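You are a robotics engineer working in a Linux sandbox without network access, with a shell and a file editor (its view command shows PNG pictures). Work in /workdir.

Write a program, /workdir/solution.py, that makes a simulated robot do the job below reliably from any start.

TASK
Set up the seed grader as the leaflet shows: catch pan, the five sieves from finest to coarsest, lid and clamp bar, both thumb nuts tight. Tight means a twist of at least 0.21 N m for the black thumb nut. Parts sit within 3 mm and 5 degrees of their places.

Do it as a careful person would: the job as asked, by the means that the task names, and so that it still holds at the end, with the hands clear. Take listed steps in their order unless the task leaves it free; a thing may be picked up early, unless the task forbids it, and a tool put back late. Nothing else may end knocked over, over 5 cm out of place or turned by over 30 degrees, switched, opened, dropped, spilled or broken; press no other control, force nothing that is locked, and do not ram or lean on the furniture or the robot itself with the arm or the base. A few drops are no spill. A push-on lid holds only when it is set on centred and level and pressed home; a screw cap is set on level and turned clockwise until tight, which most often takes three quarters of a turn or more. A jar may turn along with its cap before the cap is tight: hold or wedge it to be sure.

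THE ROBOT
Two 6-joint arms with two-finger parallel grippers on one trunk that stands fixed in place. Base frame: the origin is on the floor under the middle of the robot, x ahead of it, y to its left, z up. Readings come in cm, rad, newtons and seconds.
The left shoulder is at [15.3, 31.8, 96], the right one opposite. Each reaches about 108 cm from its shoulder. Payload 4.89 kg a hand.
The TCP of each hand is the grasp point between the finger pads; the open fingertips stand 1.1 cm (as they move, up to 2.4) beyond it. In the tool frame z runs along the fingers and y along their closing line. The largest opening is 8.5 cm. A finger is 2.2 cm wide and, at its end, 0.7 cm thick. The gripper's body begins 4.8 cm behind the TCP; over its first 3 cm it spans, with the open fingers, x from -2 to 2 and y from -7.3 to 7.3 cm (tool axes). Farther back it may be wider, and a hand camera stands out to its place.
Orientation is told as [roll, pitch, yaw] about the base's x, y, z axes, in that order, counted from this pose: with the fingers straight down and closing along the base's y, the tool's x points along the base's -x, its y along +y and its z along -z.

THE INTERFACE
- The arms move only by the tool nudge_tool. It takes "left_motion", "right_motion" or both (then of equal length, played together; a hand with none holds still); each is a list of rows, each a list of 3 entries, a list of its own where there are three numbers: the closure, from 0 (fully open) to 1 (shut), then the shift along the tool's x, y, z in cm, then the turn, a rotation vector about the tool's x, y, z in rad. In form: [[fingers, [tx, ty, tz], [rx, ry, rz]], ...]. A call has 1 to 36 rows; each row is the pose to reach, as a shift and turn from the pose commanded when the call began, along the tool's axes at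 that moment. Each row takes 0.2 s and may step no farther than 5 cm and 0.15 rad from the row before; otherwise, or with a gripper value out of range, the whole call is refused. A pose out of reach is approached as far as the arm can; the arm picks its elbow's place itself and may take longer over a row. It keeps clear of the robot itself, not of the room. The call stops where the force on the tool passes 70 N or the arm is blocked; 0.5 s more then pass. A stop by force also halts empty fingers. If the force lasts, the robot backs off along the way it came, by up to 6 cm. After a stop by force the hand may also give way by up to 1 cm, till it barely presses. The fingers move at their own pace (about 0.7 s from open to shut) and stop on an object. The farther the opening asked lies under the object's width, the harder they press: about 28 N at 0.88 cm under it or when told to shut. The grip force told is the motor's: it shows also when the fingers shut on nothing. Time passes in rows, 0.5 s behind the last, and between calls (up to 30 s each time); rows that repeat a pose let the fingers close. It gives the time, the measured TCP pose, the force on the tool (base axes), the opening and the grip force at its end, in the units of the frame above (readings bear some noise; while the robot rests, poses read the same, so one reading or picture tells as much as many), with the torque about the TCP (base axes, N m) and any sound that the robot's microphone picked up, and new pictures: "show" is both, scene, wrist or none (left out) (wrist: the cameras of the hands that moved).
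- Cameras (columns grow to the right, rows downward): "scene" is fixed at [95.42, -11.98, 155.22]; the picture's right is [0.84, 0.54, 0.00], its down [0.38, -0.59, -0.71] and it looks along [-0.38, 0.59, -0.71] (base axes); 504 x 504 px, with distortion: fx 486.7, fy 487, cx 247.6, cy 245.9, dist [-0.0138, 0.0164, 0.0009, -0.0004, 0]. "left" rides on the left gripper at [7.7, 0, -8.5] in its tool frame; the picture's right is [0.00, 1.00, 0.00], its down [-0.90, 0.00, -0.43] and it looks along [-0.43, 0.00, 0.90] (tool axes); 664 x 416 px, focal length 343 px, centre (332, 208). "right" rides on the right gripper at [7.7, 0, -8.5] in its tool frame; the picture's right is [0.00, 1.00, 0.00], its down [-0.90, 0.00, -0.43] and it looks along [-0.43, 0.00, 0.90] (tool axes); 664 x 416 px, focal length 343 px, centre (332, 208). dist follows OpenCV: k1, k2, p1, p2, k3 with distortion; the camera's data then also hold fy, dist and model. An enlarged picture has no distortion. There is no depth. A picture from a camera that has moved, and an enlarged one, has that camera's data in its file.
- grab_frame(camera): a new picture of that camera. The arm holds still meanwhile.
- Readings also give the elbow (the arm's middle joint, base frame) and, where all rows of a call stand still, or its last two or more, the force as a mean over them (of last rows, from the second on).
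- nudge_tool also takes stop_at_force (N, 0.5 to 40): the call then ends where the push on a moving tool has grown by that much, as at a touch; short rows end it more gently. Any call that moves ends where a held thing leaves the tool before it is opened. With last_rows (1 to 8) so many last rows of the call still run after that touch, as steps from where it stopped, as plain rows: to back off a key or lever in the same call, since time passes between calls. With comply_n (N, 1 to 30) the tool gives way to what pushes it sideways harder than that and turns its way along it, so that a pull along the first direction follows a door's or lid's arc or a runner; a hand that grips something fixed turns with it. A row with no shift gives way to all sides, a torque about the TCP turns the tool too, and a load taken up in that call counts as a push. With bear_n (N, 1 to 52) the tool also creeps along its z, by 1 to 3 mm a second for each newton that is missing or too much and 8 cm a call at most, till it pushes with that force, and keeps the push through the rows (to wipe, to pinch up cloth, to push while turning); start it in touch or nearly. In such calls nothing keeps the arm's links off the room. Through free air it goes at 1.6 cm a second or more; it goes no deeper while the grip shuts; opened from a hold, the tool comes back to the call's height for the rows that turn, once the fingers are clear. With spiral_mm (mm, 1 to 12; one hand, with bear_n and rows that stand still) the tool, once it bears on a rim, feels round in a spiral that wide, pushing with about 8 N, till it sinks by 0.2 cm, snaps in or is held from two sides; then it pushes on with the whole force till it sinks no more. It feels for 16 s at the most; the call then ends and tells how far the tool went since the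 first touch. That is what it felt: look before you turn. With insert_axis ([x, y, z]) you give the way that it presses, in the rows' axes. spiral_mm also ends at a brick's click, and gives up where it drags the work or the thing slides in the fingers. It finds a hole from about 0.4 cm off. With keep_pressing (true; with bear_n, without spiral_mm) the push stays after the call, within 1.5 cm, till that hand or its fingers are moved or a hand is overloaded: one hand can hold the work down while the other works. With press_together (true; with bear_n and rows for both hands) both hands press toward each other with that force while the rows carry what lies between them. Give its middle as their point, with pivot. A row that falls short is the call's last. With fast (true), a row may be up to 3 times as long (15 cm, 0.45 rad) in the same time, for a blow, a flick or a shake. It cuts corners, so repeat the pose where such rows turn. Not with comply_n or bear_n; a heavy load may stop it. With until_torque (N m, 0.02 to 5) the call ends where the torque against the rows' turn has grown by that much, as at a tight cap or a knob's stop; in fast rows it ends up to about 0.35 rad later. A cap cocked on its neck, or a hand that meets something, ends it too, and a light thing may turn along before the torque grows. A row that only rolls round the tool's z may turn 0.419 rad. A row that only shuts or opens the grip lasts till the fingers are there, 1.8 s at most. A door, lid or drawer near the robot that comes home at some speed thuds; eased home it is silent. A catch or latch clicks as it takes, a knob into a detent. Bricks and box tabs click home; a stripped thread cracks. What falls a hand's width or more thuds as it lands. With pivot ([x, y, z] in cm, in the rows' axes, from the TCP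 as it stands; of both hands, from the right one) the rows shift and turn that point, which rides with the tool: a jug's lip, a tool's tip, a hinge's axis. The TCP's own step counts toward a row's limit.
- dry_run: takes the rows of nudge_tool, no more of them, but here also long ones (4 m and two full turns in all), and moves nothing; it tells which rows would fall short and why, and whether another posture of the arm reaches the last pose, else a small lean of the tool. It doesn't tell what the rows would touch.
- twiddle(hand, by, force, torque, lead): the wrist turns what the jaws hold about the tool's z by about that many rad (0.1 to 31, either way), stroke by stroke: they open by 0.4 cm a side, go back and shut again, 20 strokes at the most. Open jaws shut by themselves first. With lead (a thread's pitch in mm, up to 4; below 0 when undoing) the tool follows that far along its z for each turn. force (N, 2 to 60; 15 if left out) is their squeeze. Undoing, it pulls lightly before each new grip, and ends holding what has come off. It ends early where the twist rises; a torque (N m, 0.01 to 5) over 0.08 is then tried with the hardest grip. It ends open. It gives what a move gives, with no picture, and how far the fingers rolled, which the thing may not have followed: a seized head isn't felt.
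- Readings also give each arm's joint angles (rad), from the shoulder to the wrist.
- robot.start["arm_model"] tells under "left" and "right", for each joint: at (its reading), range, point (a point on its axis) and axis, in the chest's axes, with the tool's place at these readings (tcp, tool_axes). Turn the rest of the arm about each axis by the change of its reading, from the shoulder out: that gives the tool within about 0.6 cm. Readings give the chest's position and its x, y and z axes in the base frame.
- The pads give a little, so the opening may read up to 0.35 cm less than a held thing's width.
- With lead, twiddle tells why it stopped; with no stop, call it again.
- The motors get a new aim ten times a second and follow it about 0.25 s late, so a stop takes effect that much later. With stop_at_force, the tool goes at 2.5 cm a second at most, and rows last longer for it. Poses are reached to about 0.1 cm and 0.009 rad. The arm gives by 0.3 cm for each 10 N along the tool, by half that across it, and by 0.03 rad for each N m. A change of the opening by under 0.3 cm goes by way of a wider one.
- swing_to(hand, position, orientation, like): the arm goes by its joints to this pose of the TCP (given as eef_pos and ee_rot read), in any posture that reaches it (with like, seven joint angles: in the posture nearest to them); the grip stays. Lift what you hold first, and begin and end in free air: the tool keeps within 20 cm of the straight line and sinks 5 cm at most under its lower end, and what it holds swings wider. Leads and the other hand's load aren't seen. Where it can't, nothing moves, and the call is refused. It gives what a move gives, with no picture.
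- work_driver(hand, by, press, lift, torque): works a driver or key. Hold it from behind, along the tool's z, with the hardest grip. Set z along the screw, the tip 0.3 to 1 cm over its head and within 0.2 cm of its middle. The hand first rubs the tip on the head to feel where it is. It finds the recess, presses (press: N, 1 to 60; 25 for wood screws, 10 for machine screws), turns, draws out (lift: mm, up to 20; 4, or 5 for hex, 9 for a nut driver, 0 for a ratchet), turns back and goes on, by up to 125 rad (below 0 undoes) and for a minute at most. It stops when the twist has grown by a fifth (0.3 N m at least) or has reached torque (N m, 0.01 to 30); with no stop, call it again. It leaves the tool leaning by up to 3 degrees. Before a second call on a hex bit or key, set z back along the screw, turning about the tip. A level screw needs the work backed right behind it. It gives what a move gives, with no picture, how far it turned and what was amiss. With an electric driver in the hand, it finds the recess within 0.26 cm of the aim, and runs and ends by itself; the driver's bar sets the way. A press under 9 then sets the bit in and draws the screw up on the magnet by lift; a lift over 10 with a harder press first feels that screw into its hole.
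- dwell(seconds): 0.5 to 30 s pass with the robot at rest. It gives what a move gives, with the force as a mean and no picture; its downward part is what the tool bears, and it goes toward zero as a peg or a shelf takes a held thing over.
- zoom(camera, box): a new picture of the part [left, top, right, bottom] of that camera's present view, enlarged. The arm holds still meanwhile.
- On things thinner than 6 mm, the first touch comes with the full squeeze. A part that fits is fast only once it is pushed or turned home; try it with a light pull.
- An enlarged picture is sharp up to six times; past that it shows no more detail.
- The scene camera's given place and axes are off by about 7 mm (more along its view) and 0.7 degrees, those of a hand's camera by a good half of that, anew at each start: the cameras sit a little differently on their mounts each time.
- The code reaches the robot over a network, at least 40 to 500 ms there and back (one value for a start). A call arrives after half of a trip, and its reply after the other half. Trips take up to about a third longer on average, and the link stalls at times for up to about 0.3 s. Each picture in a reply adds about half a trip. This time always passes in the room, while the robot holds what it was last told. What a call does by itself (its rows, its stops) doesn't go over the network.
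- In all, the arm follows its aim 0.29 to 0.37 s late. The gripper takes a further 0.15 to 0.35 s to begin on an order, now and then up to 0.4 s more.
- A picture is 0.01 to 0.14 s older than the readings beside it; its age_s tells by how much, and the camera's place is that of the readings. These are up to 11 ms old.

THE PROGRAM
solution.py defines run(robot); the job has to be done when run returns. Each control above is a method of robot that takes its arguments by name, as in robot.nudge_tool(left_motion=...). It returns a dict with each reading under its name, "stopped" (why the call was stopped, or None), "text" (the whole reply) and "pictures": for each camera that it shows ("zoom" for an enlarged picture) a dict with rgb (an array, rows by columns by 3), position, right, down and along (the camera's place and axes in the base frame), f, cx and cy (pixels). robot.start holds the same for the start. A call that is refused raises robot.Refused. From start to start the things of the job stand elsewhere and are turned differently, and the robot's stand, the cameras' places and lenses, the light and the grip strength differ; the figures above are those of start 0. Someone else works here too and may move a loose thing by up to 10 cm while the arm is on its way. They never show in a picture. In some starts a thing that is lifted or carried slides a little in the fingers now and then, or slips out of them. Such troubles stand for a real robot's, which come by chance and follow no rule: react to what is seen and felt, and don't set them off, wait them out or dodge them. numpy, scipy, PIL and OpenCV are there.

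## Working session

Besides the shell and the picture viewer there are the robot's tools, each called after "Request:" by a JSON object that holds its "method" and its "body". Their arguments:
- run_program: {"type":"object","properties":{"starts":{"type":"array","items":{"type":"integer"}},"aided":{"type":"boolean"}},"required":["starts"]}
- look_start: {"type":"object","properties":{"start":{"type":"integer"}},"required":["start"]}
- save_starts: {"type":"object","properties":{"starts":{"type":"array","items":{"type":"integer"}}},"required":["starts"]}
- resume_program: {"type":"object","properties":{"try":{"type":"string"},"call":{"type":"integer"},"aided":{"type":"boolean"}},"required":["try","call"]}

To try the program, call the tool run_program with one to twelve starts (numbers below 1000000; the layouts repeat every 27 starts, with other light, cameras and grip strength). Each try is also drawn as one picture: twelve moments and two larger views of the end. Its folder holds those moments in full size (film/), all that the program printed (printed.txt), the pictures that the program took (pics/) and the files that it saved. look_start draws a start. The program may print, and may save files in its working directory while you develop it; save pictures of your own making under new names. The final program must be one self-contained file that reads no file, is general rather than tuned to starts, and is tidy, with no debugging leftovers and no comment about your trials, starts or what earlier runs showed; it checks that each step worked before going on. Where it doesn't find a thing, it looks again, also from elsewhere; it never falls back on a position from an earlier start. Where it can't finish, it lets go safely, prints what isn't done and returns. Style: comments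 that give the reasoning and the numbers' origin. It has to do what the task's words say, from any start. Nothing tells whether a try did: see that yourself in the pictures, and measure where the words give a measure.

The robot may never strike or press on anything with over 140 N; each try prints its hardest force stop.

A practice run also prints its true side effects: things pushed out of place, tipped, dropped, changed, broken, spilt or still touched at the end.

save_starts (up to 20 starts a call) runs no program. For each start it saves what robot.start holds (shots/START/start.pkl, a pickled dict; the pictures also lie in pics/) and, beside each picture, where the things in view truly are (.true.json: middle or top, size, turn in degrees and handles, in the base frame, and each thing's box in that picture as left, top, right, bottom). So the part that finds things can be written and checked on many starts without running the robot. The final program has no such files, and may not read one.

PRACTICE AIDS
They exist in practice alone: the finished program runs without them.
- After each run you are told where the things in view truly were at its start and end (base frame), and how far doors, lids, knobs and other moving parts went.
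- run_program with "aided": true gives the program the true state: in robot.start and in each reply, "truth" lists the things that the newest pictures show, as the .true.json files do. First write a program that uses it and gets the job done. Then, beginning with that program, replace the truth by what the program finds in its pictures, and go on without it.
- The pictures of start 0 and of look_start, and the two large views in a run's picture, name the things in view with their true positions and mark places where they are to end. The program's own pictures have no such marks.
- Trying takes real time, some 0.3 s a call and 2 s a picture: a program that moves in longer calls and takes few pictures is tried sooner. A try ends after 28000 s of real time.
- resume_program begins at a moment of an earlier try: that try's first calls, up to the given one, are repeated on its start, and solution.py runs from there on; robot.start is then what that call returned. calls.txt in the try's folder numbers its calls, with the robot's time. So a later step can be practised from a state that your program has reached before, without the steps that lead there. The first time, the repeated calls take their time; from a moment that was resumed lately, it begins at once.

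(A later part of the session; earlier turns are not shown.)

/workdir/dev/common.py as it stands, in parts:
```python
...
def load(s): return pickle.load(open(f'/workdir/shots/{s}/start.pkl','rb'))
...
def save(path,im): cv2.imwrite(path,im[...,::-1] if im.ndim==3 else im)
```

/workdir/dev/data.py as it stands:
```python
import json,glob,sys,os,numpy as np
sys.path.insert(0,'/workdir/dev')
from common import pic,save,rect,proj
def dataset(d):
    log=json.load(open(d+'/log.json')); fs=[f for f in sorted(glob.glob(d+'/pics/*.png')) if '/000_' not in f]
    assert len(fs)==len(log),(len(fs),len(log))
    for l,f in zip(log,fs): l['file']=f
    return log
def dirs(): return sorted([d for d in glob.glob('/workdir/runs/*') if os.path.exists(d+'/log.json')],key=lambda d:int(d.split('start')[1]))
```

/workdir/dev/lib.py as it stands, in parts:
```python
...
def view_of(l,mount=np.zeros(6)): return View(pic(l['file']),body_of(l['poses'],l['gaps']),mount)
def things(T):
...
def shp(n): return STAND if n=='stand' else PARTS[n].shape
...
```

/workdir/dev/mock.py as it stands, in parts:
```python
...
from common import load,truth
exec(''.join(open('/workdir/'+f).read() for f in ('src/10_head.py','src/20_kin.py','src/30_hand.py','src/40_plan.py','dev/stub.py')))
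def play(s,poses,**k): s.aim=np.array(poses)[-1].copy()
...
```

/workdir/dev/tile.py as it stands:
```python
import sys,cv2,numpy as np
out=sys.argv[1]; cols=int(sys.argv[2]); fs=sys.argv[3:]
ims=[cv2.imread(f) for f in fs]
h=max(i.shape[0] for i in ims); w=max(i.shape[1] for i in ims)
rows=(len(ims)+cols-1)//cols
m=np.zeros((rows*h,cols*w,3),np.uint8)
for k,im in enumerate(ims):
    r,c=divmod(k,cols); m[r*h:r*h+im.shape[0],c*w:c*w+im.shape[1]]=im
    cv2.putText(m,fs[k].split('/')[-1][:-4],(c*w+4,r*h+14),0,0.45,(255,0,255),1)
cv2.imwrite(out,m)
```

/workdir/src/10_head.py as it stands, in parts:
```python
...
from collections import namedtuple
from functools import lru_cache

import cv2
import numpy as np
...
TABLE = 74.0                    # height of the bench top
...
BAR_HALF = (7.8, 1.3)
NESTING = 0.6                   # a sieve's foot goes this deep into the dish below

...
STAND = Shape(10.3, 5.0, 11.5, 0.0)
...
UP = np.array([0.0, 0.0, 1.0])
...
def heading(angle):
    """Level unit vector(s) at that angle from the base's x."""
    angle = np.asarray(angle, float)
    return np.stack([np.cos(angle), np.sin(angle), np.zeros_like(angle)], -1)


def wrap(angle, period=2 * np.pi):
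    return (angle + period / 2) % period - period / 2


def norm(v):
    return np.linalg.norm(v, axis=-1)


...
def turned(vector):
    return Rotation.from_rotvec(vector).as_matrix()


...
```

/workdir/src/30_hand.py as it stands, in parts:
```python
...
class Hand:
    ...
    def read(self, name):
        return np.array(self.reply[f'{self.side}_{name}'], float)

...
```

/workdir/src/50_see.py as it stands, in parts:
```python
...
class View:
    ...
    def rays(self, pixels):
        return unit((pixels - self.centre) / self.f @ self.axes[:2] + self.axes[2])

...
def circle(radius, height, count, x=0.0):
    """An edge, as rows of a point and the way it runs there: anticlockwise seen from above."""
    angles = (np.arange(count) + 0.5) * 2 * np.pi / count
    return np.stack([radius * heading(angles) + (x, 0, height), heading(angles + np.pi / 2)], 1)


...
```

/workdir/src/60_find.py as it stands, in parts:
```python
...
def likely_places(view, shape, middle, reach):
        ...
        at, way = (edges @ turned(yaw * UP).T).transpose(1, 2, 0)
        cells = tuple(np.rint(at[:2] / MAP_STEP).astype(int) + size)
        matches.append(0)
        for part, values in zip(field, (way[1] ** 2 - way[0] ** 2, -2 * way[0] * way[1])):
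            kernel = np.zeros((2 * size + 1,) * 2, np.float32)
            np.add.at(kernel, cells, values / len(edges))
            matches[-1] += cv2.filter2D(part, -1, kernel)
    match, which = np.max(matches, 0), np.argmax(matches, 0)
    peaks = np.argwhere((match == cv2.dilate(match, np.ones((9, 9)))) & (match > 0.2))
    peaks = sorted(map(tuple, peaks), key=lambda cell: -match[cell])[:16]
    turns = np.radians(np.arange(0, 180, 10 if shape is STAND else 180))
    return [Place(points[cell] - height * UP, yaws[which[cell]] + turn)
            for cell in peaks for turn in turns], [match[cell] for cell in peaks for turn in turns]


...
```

View /workdir/dev/t.png

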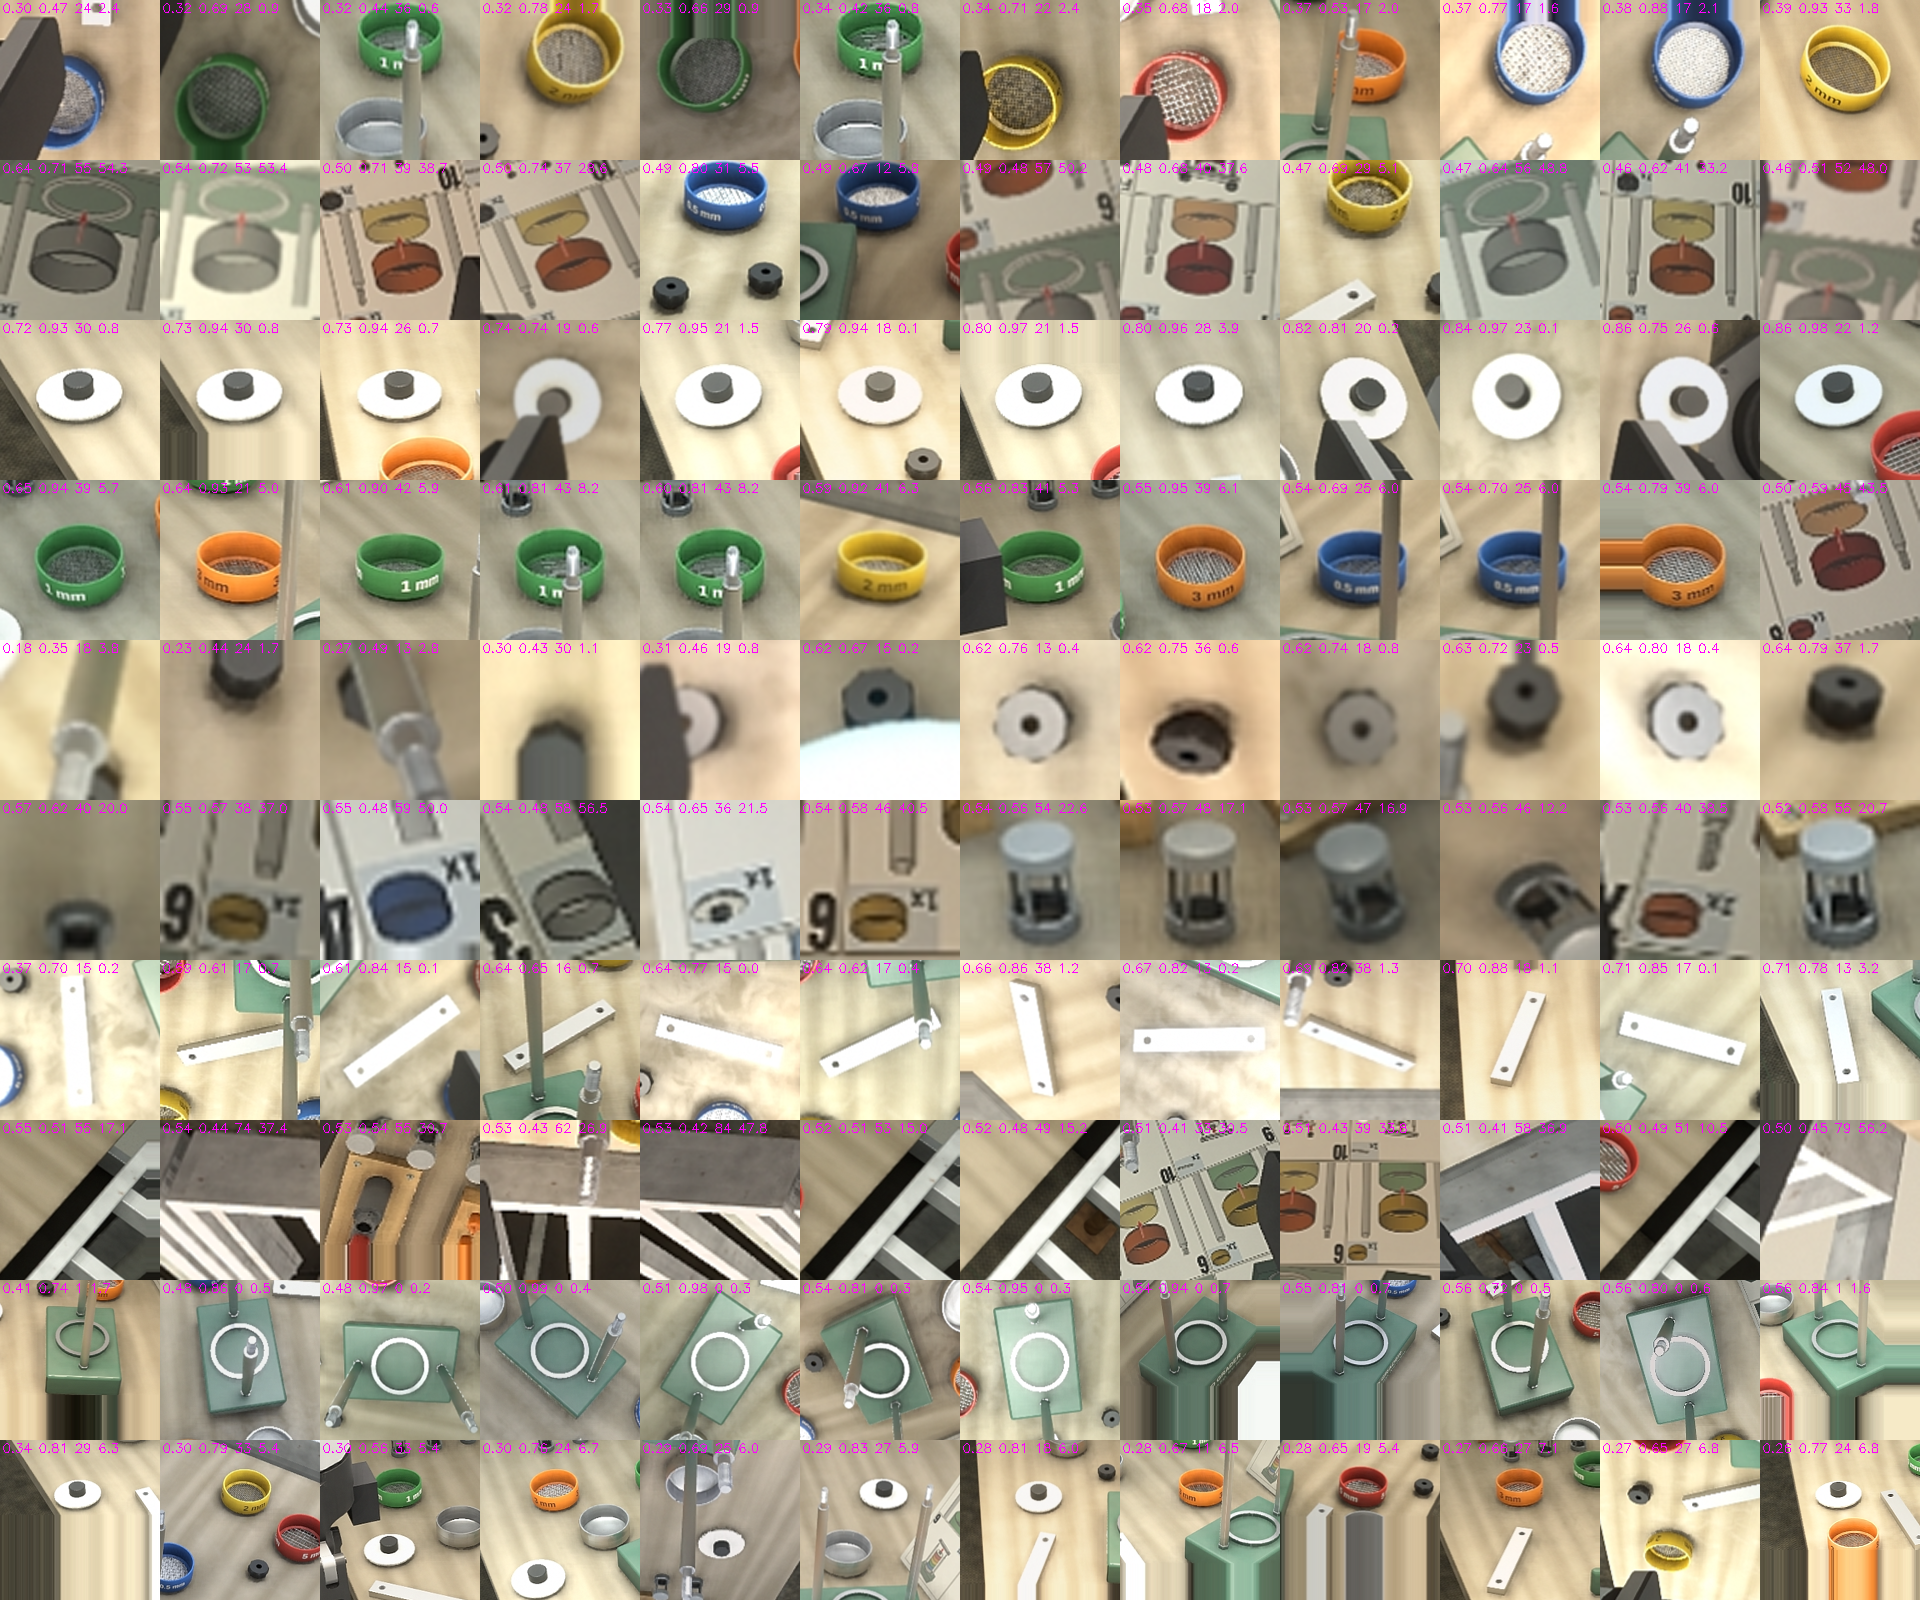

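```bash
cd /workdir && python3 - <<'EOF'
s=open('src/60_find.py').read()
s=s.replace("""    peaks = np.argwhere((match == cv2.dilate(match, np.ones((9, 9)))) & (match > 0.2))
    peaks = sorted(map(tuple, peaks), key=lambda cell: -match[cell])[:16]
""","""    peaks = np.argwhere((match == cv2.dilate(match, np.ones((9, 9)))) & (match > 0.45))
    peaks = sorted(map(tuple, peaks), key=lambda cell: -match[cell])[:5 if shape is STAND else 14]
""").replace("""            for cell in peaks for turn in turns], [match[cell] for cell in peaks for turn in turns]
""","""            for cell in peaks for turn in turns]
""")
s+='''def printed_points(views):
    """Points well above the bench that two of the views share, triangulated from features."""
    sift, features = cv2.SIFT_create(contrastThreshold=0.02), []
    for view in views:
        keys, codes = sift.detectAndCompute(np.uint8(view.rgb.mean(2)), None)
        if len(keys) > 1:
            features.append((view.eye, view.rays(cv2.KeyPoint_convert(keys)), codes))
    points = []
    for (a, a_rays, a_codes), (b, b_rays, b_codes) in combinations(features, 2):
        for best, second in cv2.BFMatcher().knnMatch(a_codes, b_codes, k=2):
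            u, v = a_rays[best.queryIdx], b_rays[best.trainIdx]
            if best.distance < 0.85 * second.distance and u @ v < 0.99 and norm(a - b) > 5:
                s, t = np.linalg.lstsq(np.column_stack([u, -v]), b - a, rcond=None)[0]
                # The cameras' directions are good to about a degree.
                if min(s, t) > 14 and norm(a + s * u - b - t * v) < 0.015 * max(s, t):
                    points.append((t * (a + s * u) + s * (b + t * v)) / (s + t))
    points = np.reshape(points, (-1, 3))
    return points[(points[:, 2] > TABLE + 1) & (points[:, 2] < TABLE + LEAFLET_HEIGHT)]


LEAFLET_WIDTH, LEAFLET_HEIGHT, LEAFLET_LEAN = 42.0, 26.5, 0.48
'''
open('src/60_find.py','w').write(s)
s=open('src/10_head.py').read()
s=s.replace("from functools import lru_cache\n","from functools import lru_cache\nfrom itertools import combinations\n")
open('src/10_head.py','w').write(s)
EOF
cat > dev/t_leaf.py <<'EOF'
from lib import *
np.set_printoptions(precision=1,suppress=True,linewidth=200)
ims=[]; PP={}
for d in dirs():
    L=dataset(d); V=[view_of(l) for l in L[1:8]]; T=things(L[-1]['truth']); t=time.time()
    P=printed_points(V); Q=printed_points(V[4:]); c=T['stand'].at; PP[d]=P
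    R=turned((np.pi/4 if c[1]>20 else 0)*UP); im=np.full((300,330,3),255,np.uint8)
    px=lambda p:(int(165-3*((p-c)@R)[1]),int(300-3*((p@R)[0]-50)))
    for X,col in ((P,(0,0,255)),(Q,(255,0,0))):
        for p in X: cv2.circle(im,px(p),1,col,-1)
    for n,p in T.items(): cv2.circle(im,px(p.at),int(3*min(shp(n).radius,5)),(0,128,0),1)
    for x in L[-1]['truth']:
        if x['name']=='leaflet': cv2.polylines(im,[np.array([px(x['centre']+turned(np.radians(x['yaw'])*UP)@(a*21,b*9.65,0)) for a,b in ((1,1),(1,-1),(-1,-1),(-1,1))])],True,(0,0,0))
    cv2.putText(im,'%s %d %d %.1f'%(d.split('_')[-1],len(P),len(Q),time.time()-t),(2,12),0,.45,(0,0,0)); im[-1]=0; im[:,-1]=0; ims.append(im)
pickle.dump(PP,open('leaf.pkl','wb'))
ims+=[0*im]*(-len(ims)%6); save('t.png',np.vstack([np.hstack(ims[i:i+6]) for i in range(0,len(ims),6)]))
EOF
cd dev; python3 t_leaf.py
```

```text
(no output)
```

View /workdir/dev/t.png

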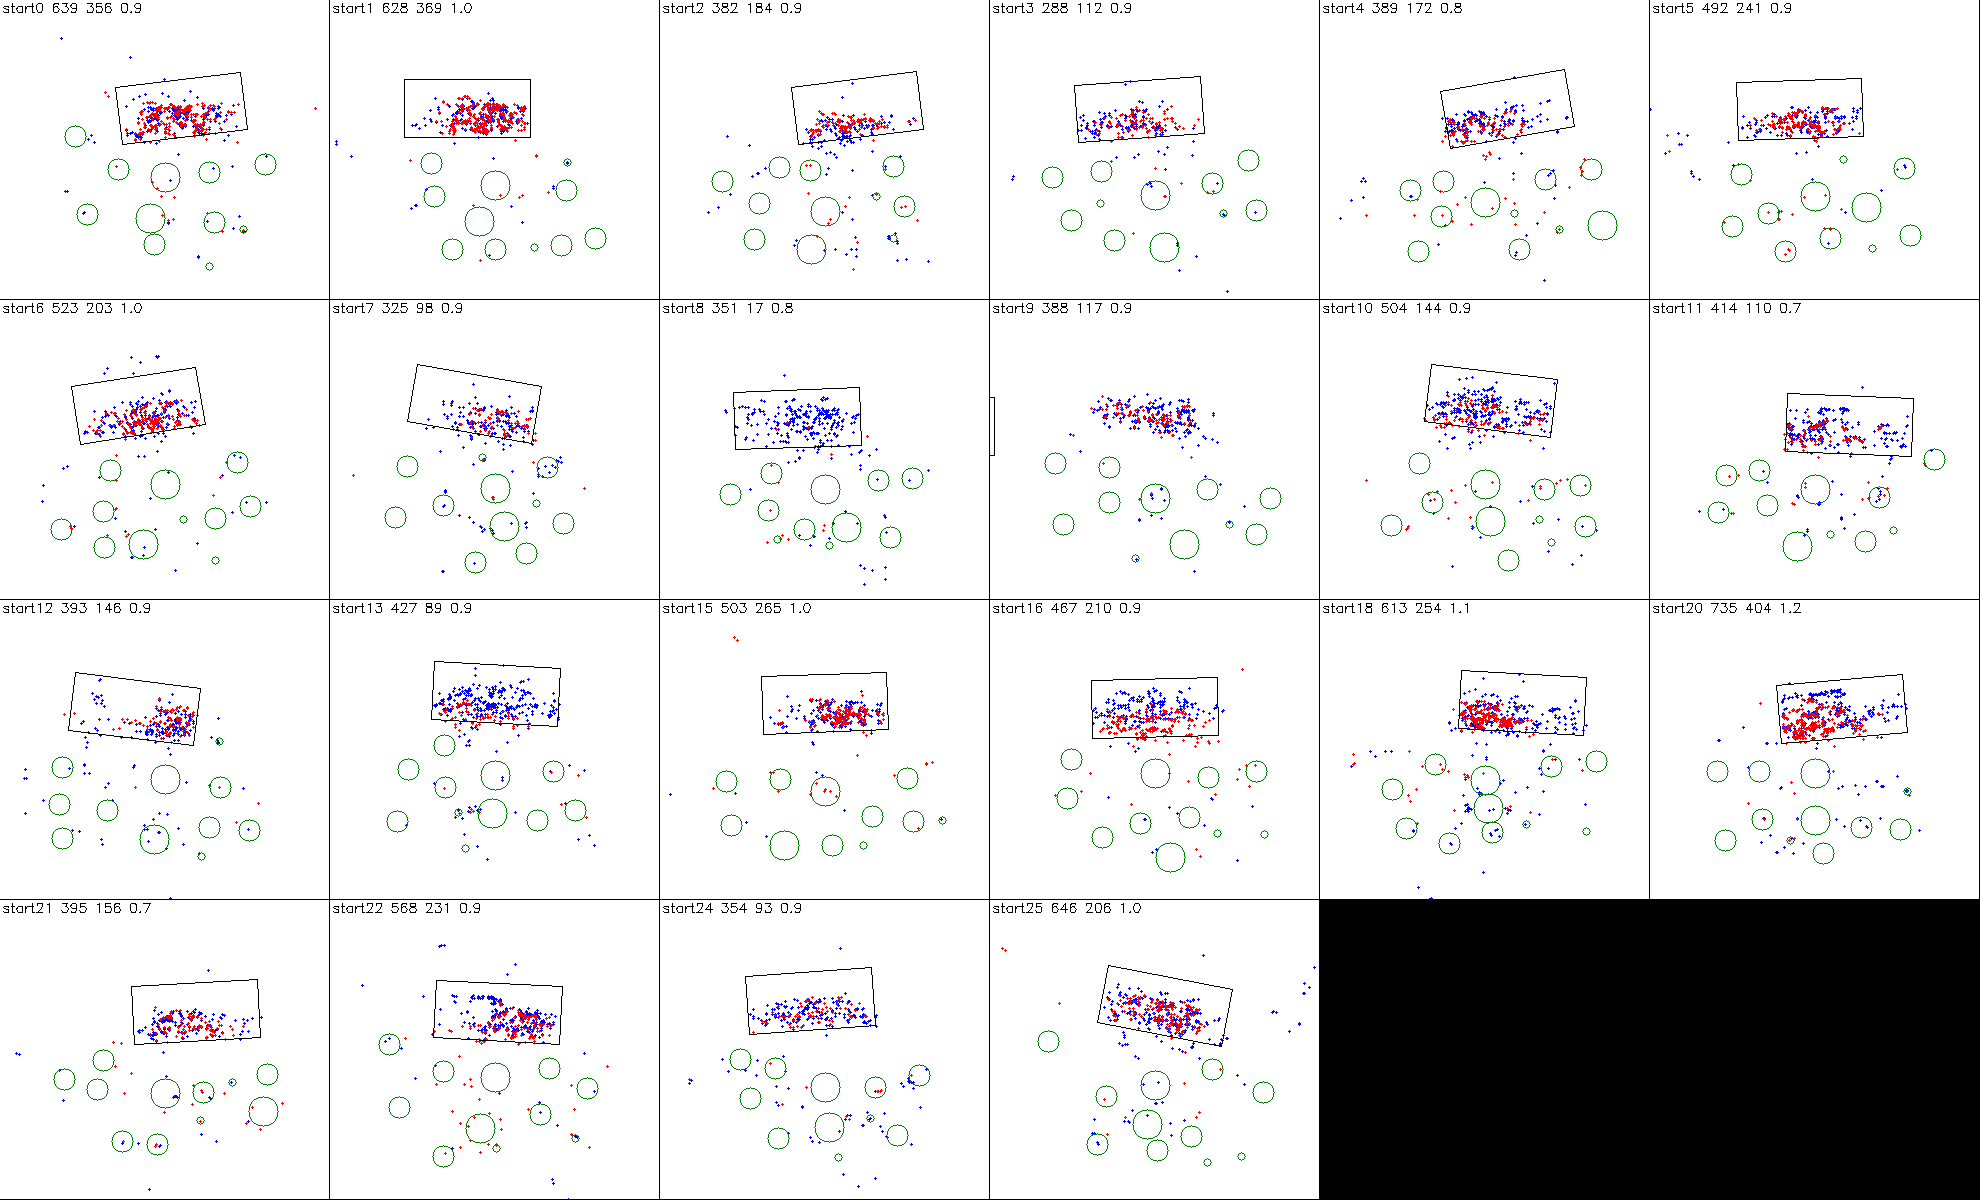

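```bash
cd /workdir && python3 - <<'EOF'
s=open('src/60_find.py').read()
s=s.replace('''

LEAFLET_WIDTH, LEAFLET_HEIGHT, LEAFLET_LEAN = 42.0, 26.5, 0.48
''','''

def find_leaflet(views):
    """A box round the leaflet: the leaning sheet on which most of the points lie, or None."""
    points = printed_points(views) - TABLE * UP
    if len(points) < 25:
        return None
    best = (0,)
    for back in heading(np.radians(np.arange(360))):
        feet = points @ back - points[:, 2] * np.tan(LEAFLET_LEAN)
        votes = np.exp(-(feet - feet[:, None]) ** 2).sum(1)
        if votes.max() > best[0]:
            best = (votes.max(), back, feet, feet[votes.argmax()])
    votes, back, feet, foot = best
    if votes < 20:
        return None
    along = np.cross(back, UP)
    spread = points[abs(feet - foot) < 1.2] @ along
    middles = np.median(spread) + np.arange(-20, 20.5, 0.5)
    counts = (abs(spread - middles[:, None]) < LEAFLET_WIDTH / 2).sum(1)
    middles = middles[counts >= counts.max() - 1]       # all that the points leave open
    slope = np.cos(LEAFLET_LEAN) * UP + np.sin(LEAFLET_LEAN) * back
    axes = np.column_stack([along, np.cross(slope, along), slope])
    length = LEAFLET_HEIGHT / np.cos(LEAFLET_LEAN)
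    # The box reaches from 0.5 cm before the sheet to 14 cm behind it, where its prop stands.
    centre = TABLE * UP + foot * back + axes @ (middles.mean(), 6.75, length / 2)
    return centre, axes, ((LEAFLET_WIDTH + np.ptp(middles)) / 2, 7.25, length / 2 + 0.5)


''')
open('src/60_find.py','w').write(s)
s=open('src/10_head.py').read()
s=s.replace("NESTING = 0.6 ","LEAFLET_WIDTH, LEAFLET_HEIGHT, LEAFLET_LEAN = 42.0, 26.5, 0.52\nNESTING = 0.6 ")
open('src/10_head.py','w').write(s)
EOF
cat > dev/t_leaf2.py <<'EOF'
import lib
from lib import *
np.set_printoptions(precision=1,suppress=True,linewidth=200)
PP=pickle.load(open('leaf.pkl','rb')); lib.printed_points=lambda d:PP[d]; A=[]
for d in dirs():
    x=[x for x in dataset(d)[-1]['truth'] if x['name']=='leaflet'][0]; R=turned(np.radians(x['yaw'])*UP); q=(PP[d]-x['centre'])@R
    q=q[(abs(q[:,0])<21)&(abs(q[:,1])<10)]
    if len(q)<50: continue
    f=least_squares(lambda p:q[:,1]-p[0]-p[1]*(q[:,2]+13.3),[-9,.5],loss='cauchy',f_scale=.4).x
    c,ax,h=find_leaflet(d); foot=c-ax@(0,6.75,h[2]-.5)
    print(d[-7:],f[0].round(1),np.arctan(f[1]).round(2),((foot-x['centre'])@R)[:2],np.degrees(wrap(np.arctan2(ax[1,0],ax[0,0])-np.radians(x['yaw']))).round(),h[0]-21,end=' | ')
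EOF
cd dev; python3 t_leaf2.py
```

```text
_start0 -10.3 0.52 [ -0.2 -10.4] -1.0 1.5 | _start1 -8.7 0.5 [ 3.7 -9. ] 1.0 5.25 | _start2 -8.1 0.48 [-0.  -8.4] 0.0 4.25 | _start3 -9.4 0.49 [-1.2 -9.9] 0.0 2.0 | _start4 -9.6 0.53 [-0.8 -9. ] 3.0 1.25 | _start5 -9.2 0.51 [ 0.2 -9.4] 0.0 1.0 | _start6 -10.9 0.54 [  0.3 -10.7] 0.0 2.25 | _start7 -11.8 0.51 [  2.6 -12. ] -1.0 4.0 | _start8 -8.9 0.54 [-3.9 -5.2] -4.0 3.5 | start10 -9.2 0.52 [ 0.1 -8.8] 2.0 0.75 | start11 -9.1 0.51 [-1.  -9.4] 1.0 0.5 | start12 -7.8 0.51 [ 9.3 -7.8] 0.0 1.5 | start13 -8.6 0.52 [ 0.2 -8.6] 3.0 0.5 | start15 -8.1 0.46 [ 1.2 -8.7] 0.0 2.75 | start16 -7.3 0.5 [ 0.2 -7.4] 2.0 0.5 | start18 -11.4 0.52 [ -2.8 -11.4] -1.0 0.5 | start20 -10.1 0.55 [-3.4 -9.7] 0.0 4.25 | start21 -10.2 0.5 [ -0.3 -10.5] 1.0 1.75 | start22 -10.5 0.54 [ -0.2 -10.2] 0.0 1.75 | start24 -10.0 0.48 [  0.8 -10.7] -2.0 0.25 | start25 -10.0 0.54 [ 0.7 -9.8] -1.0 0.75 | 
```

```bash
cd /workdir; python3 dev/tile.py dev/t.png 3 runs/013_start12/pics/{018,101,144,163,182,204}_left.png
```

```text
(no output)
```

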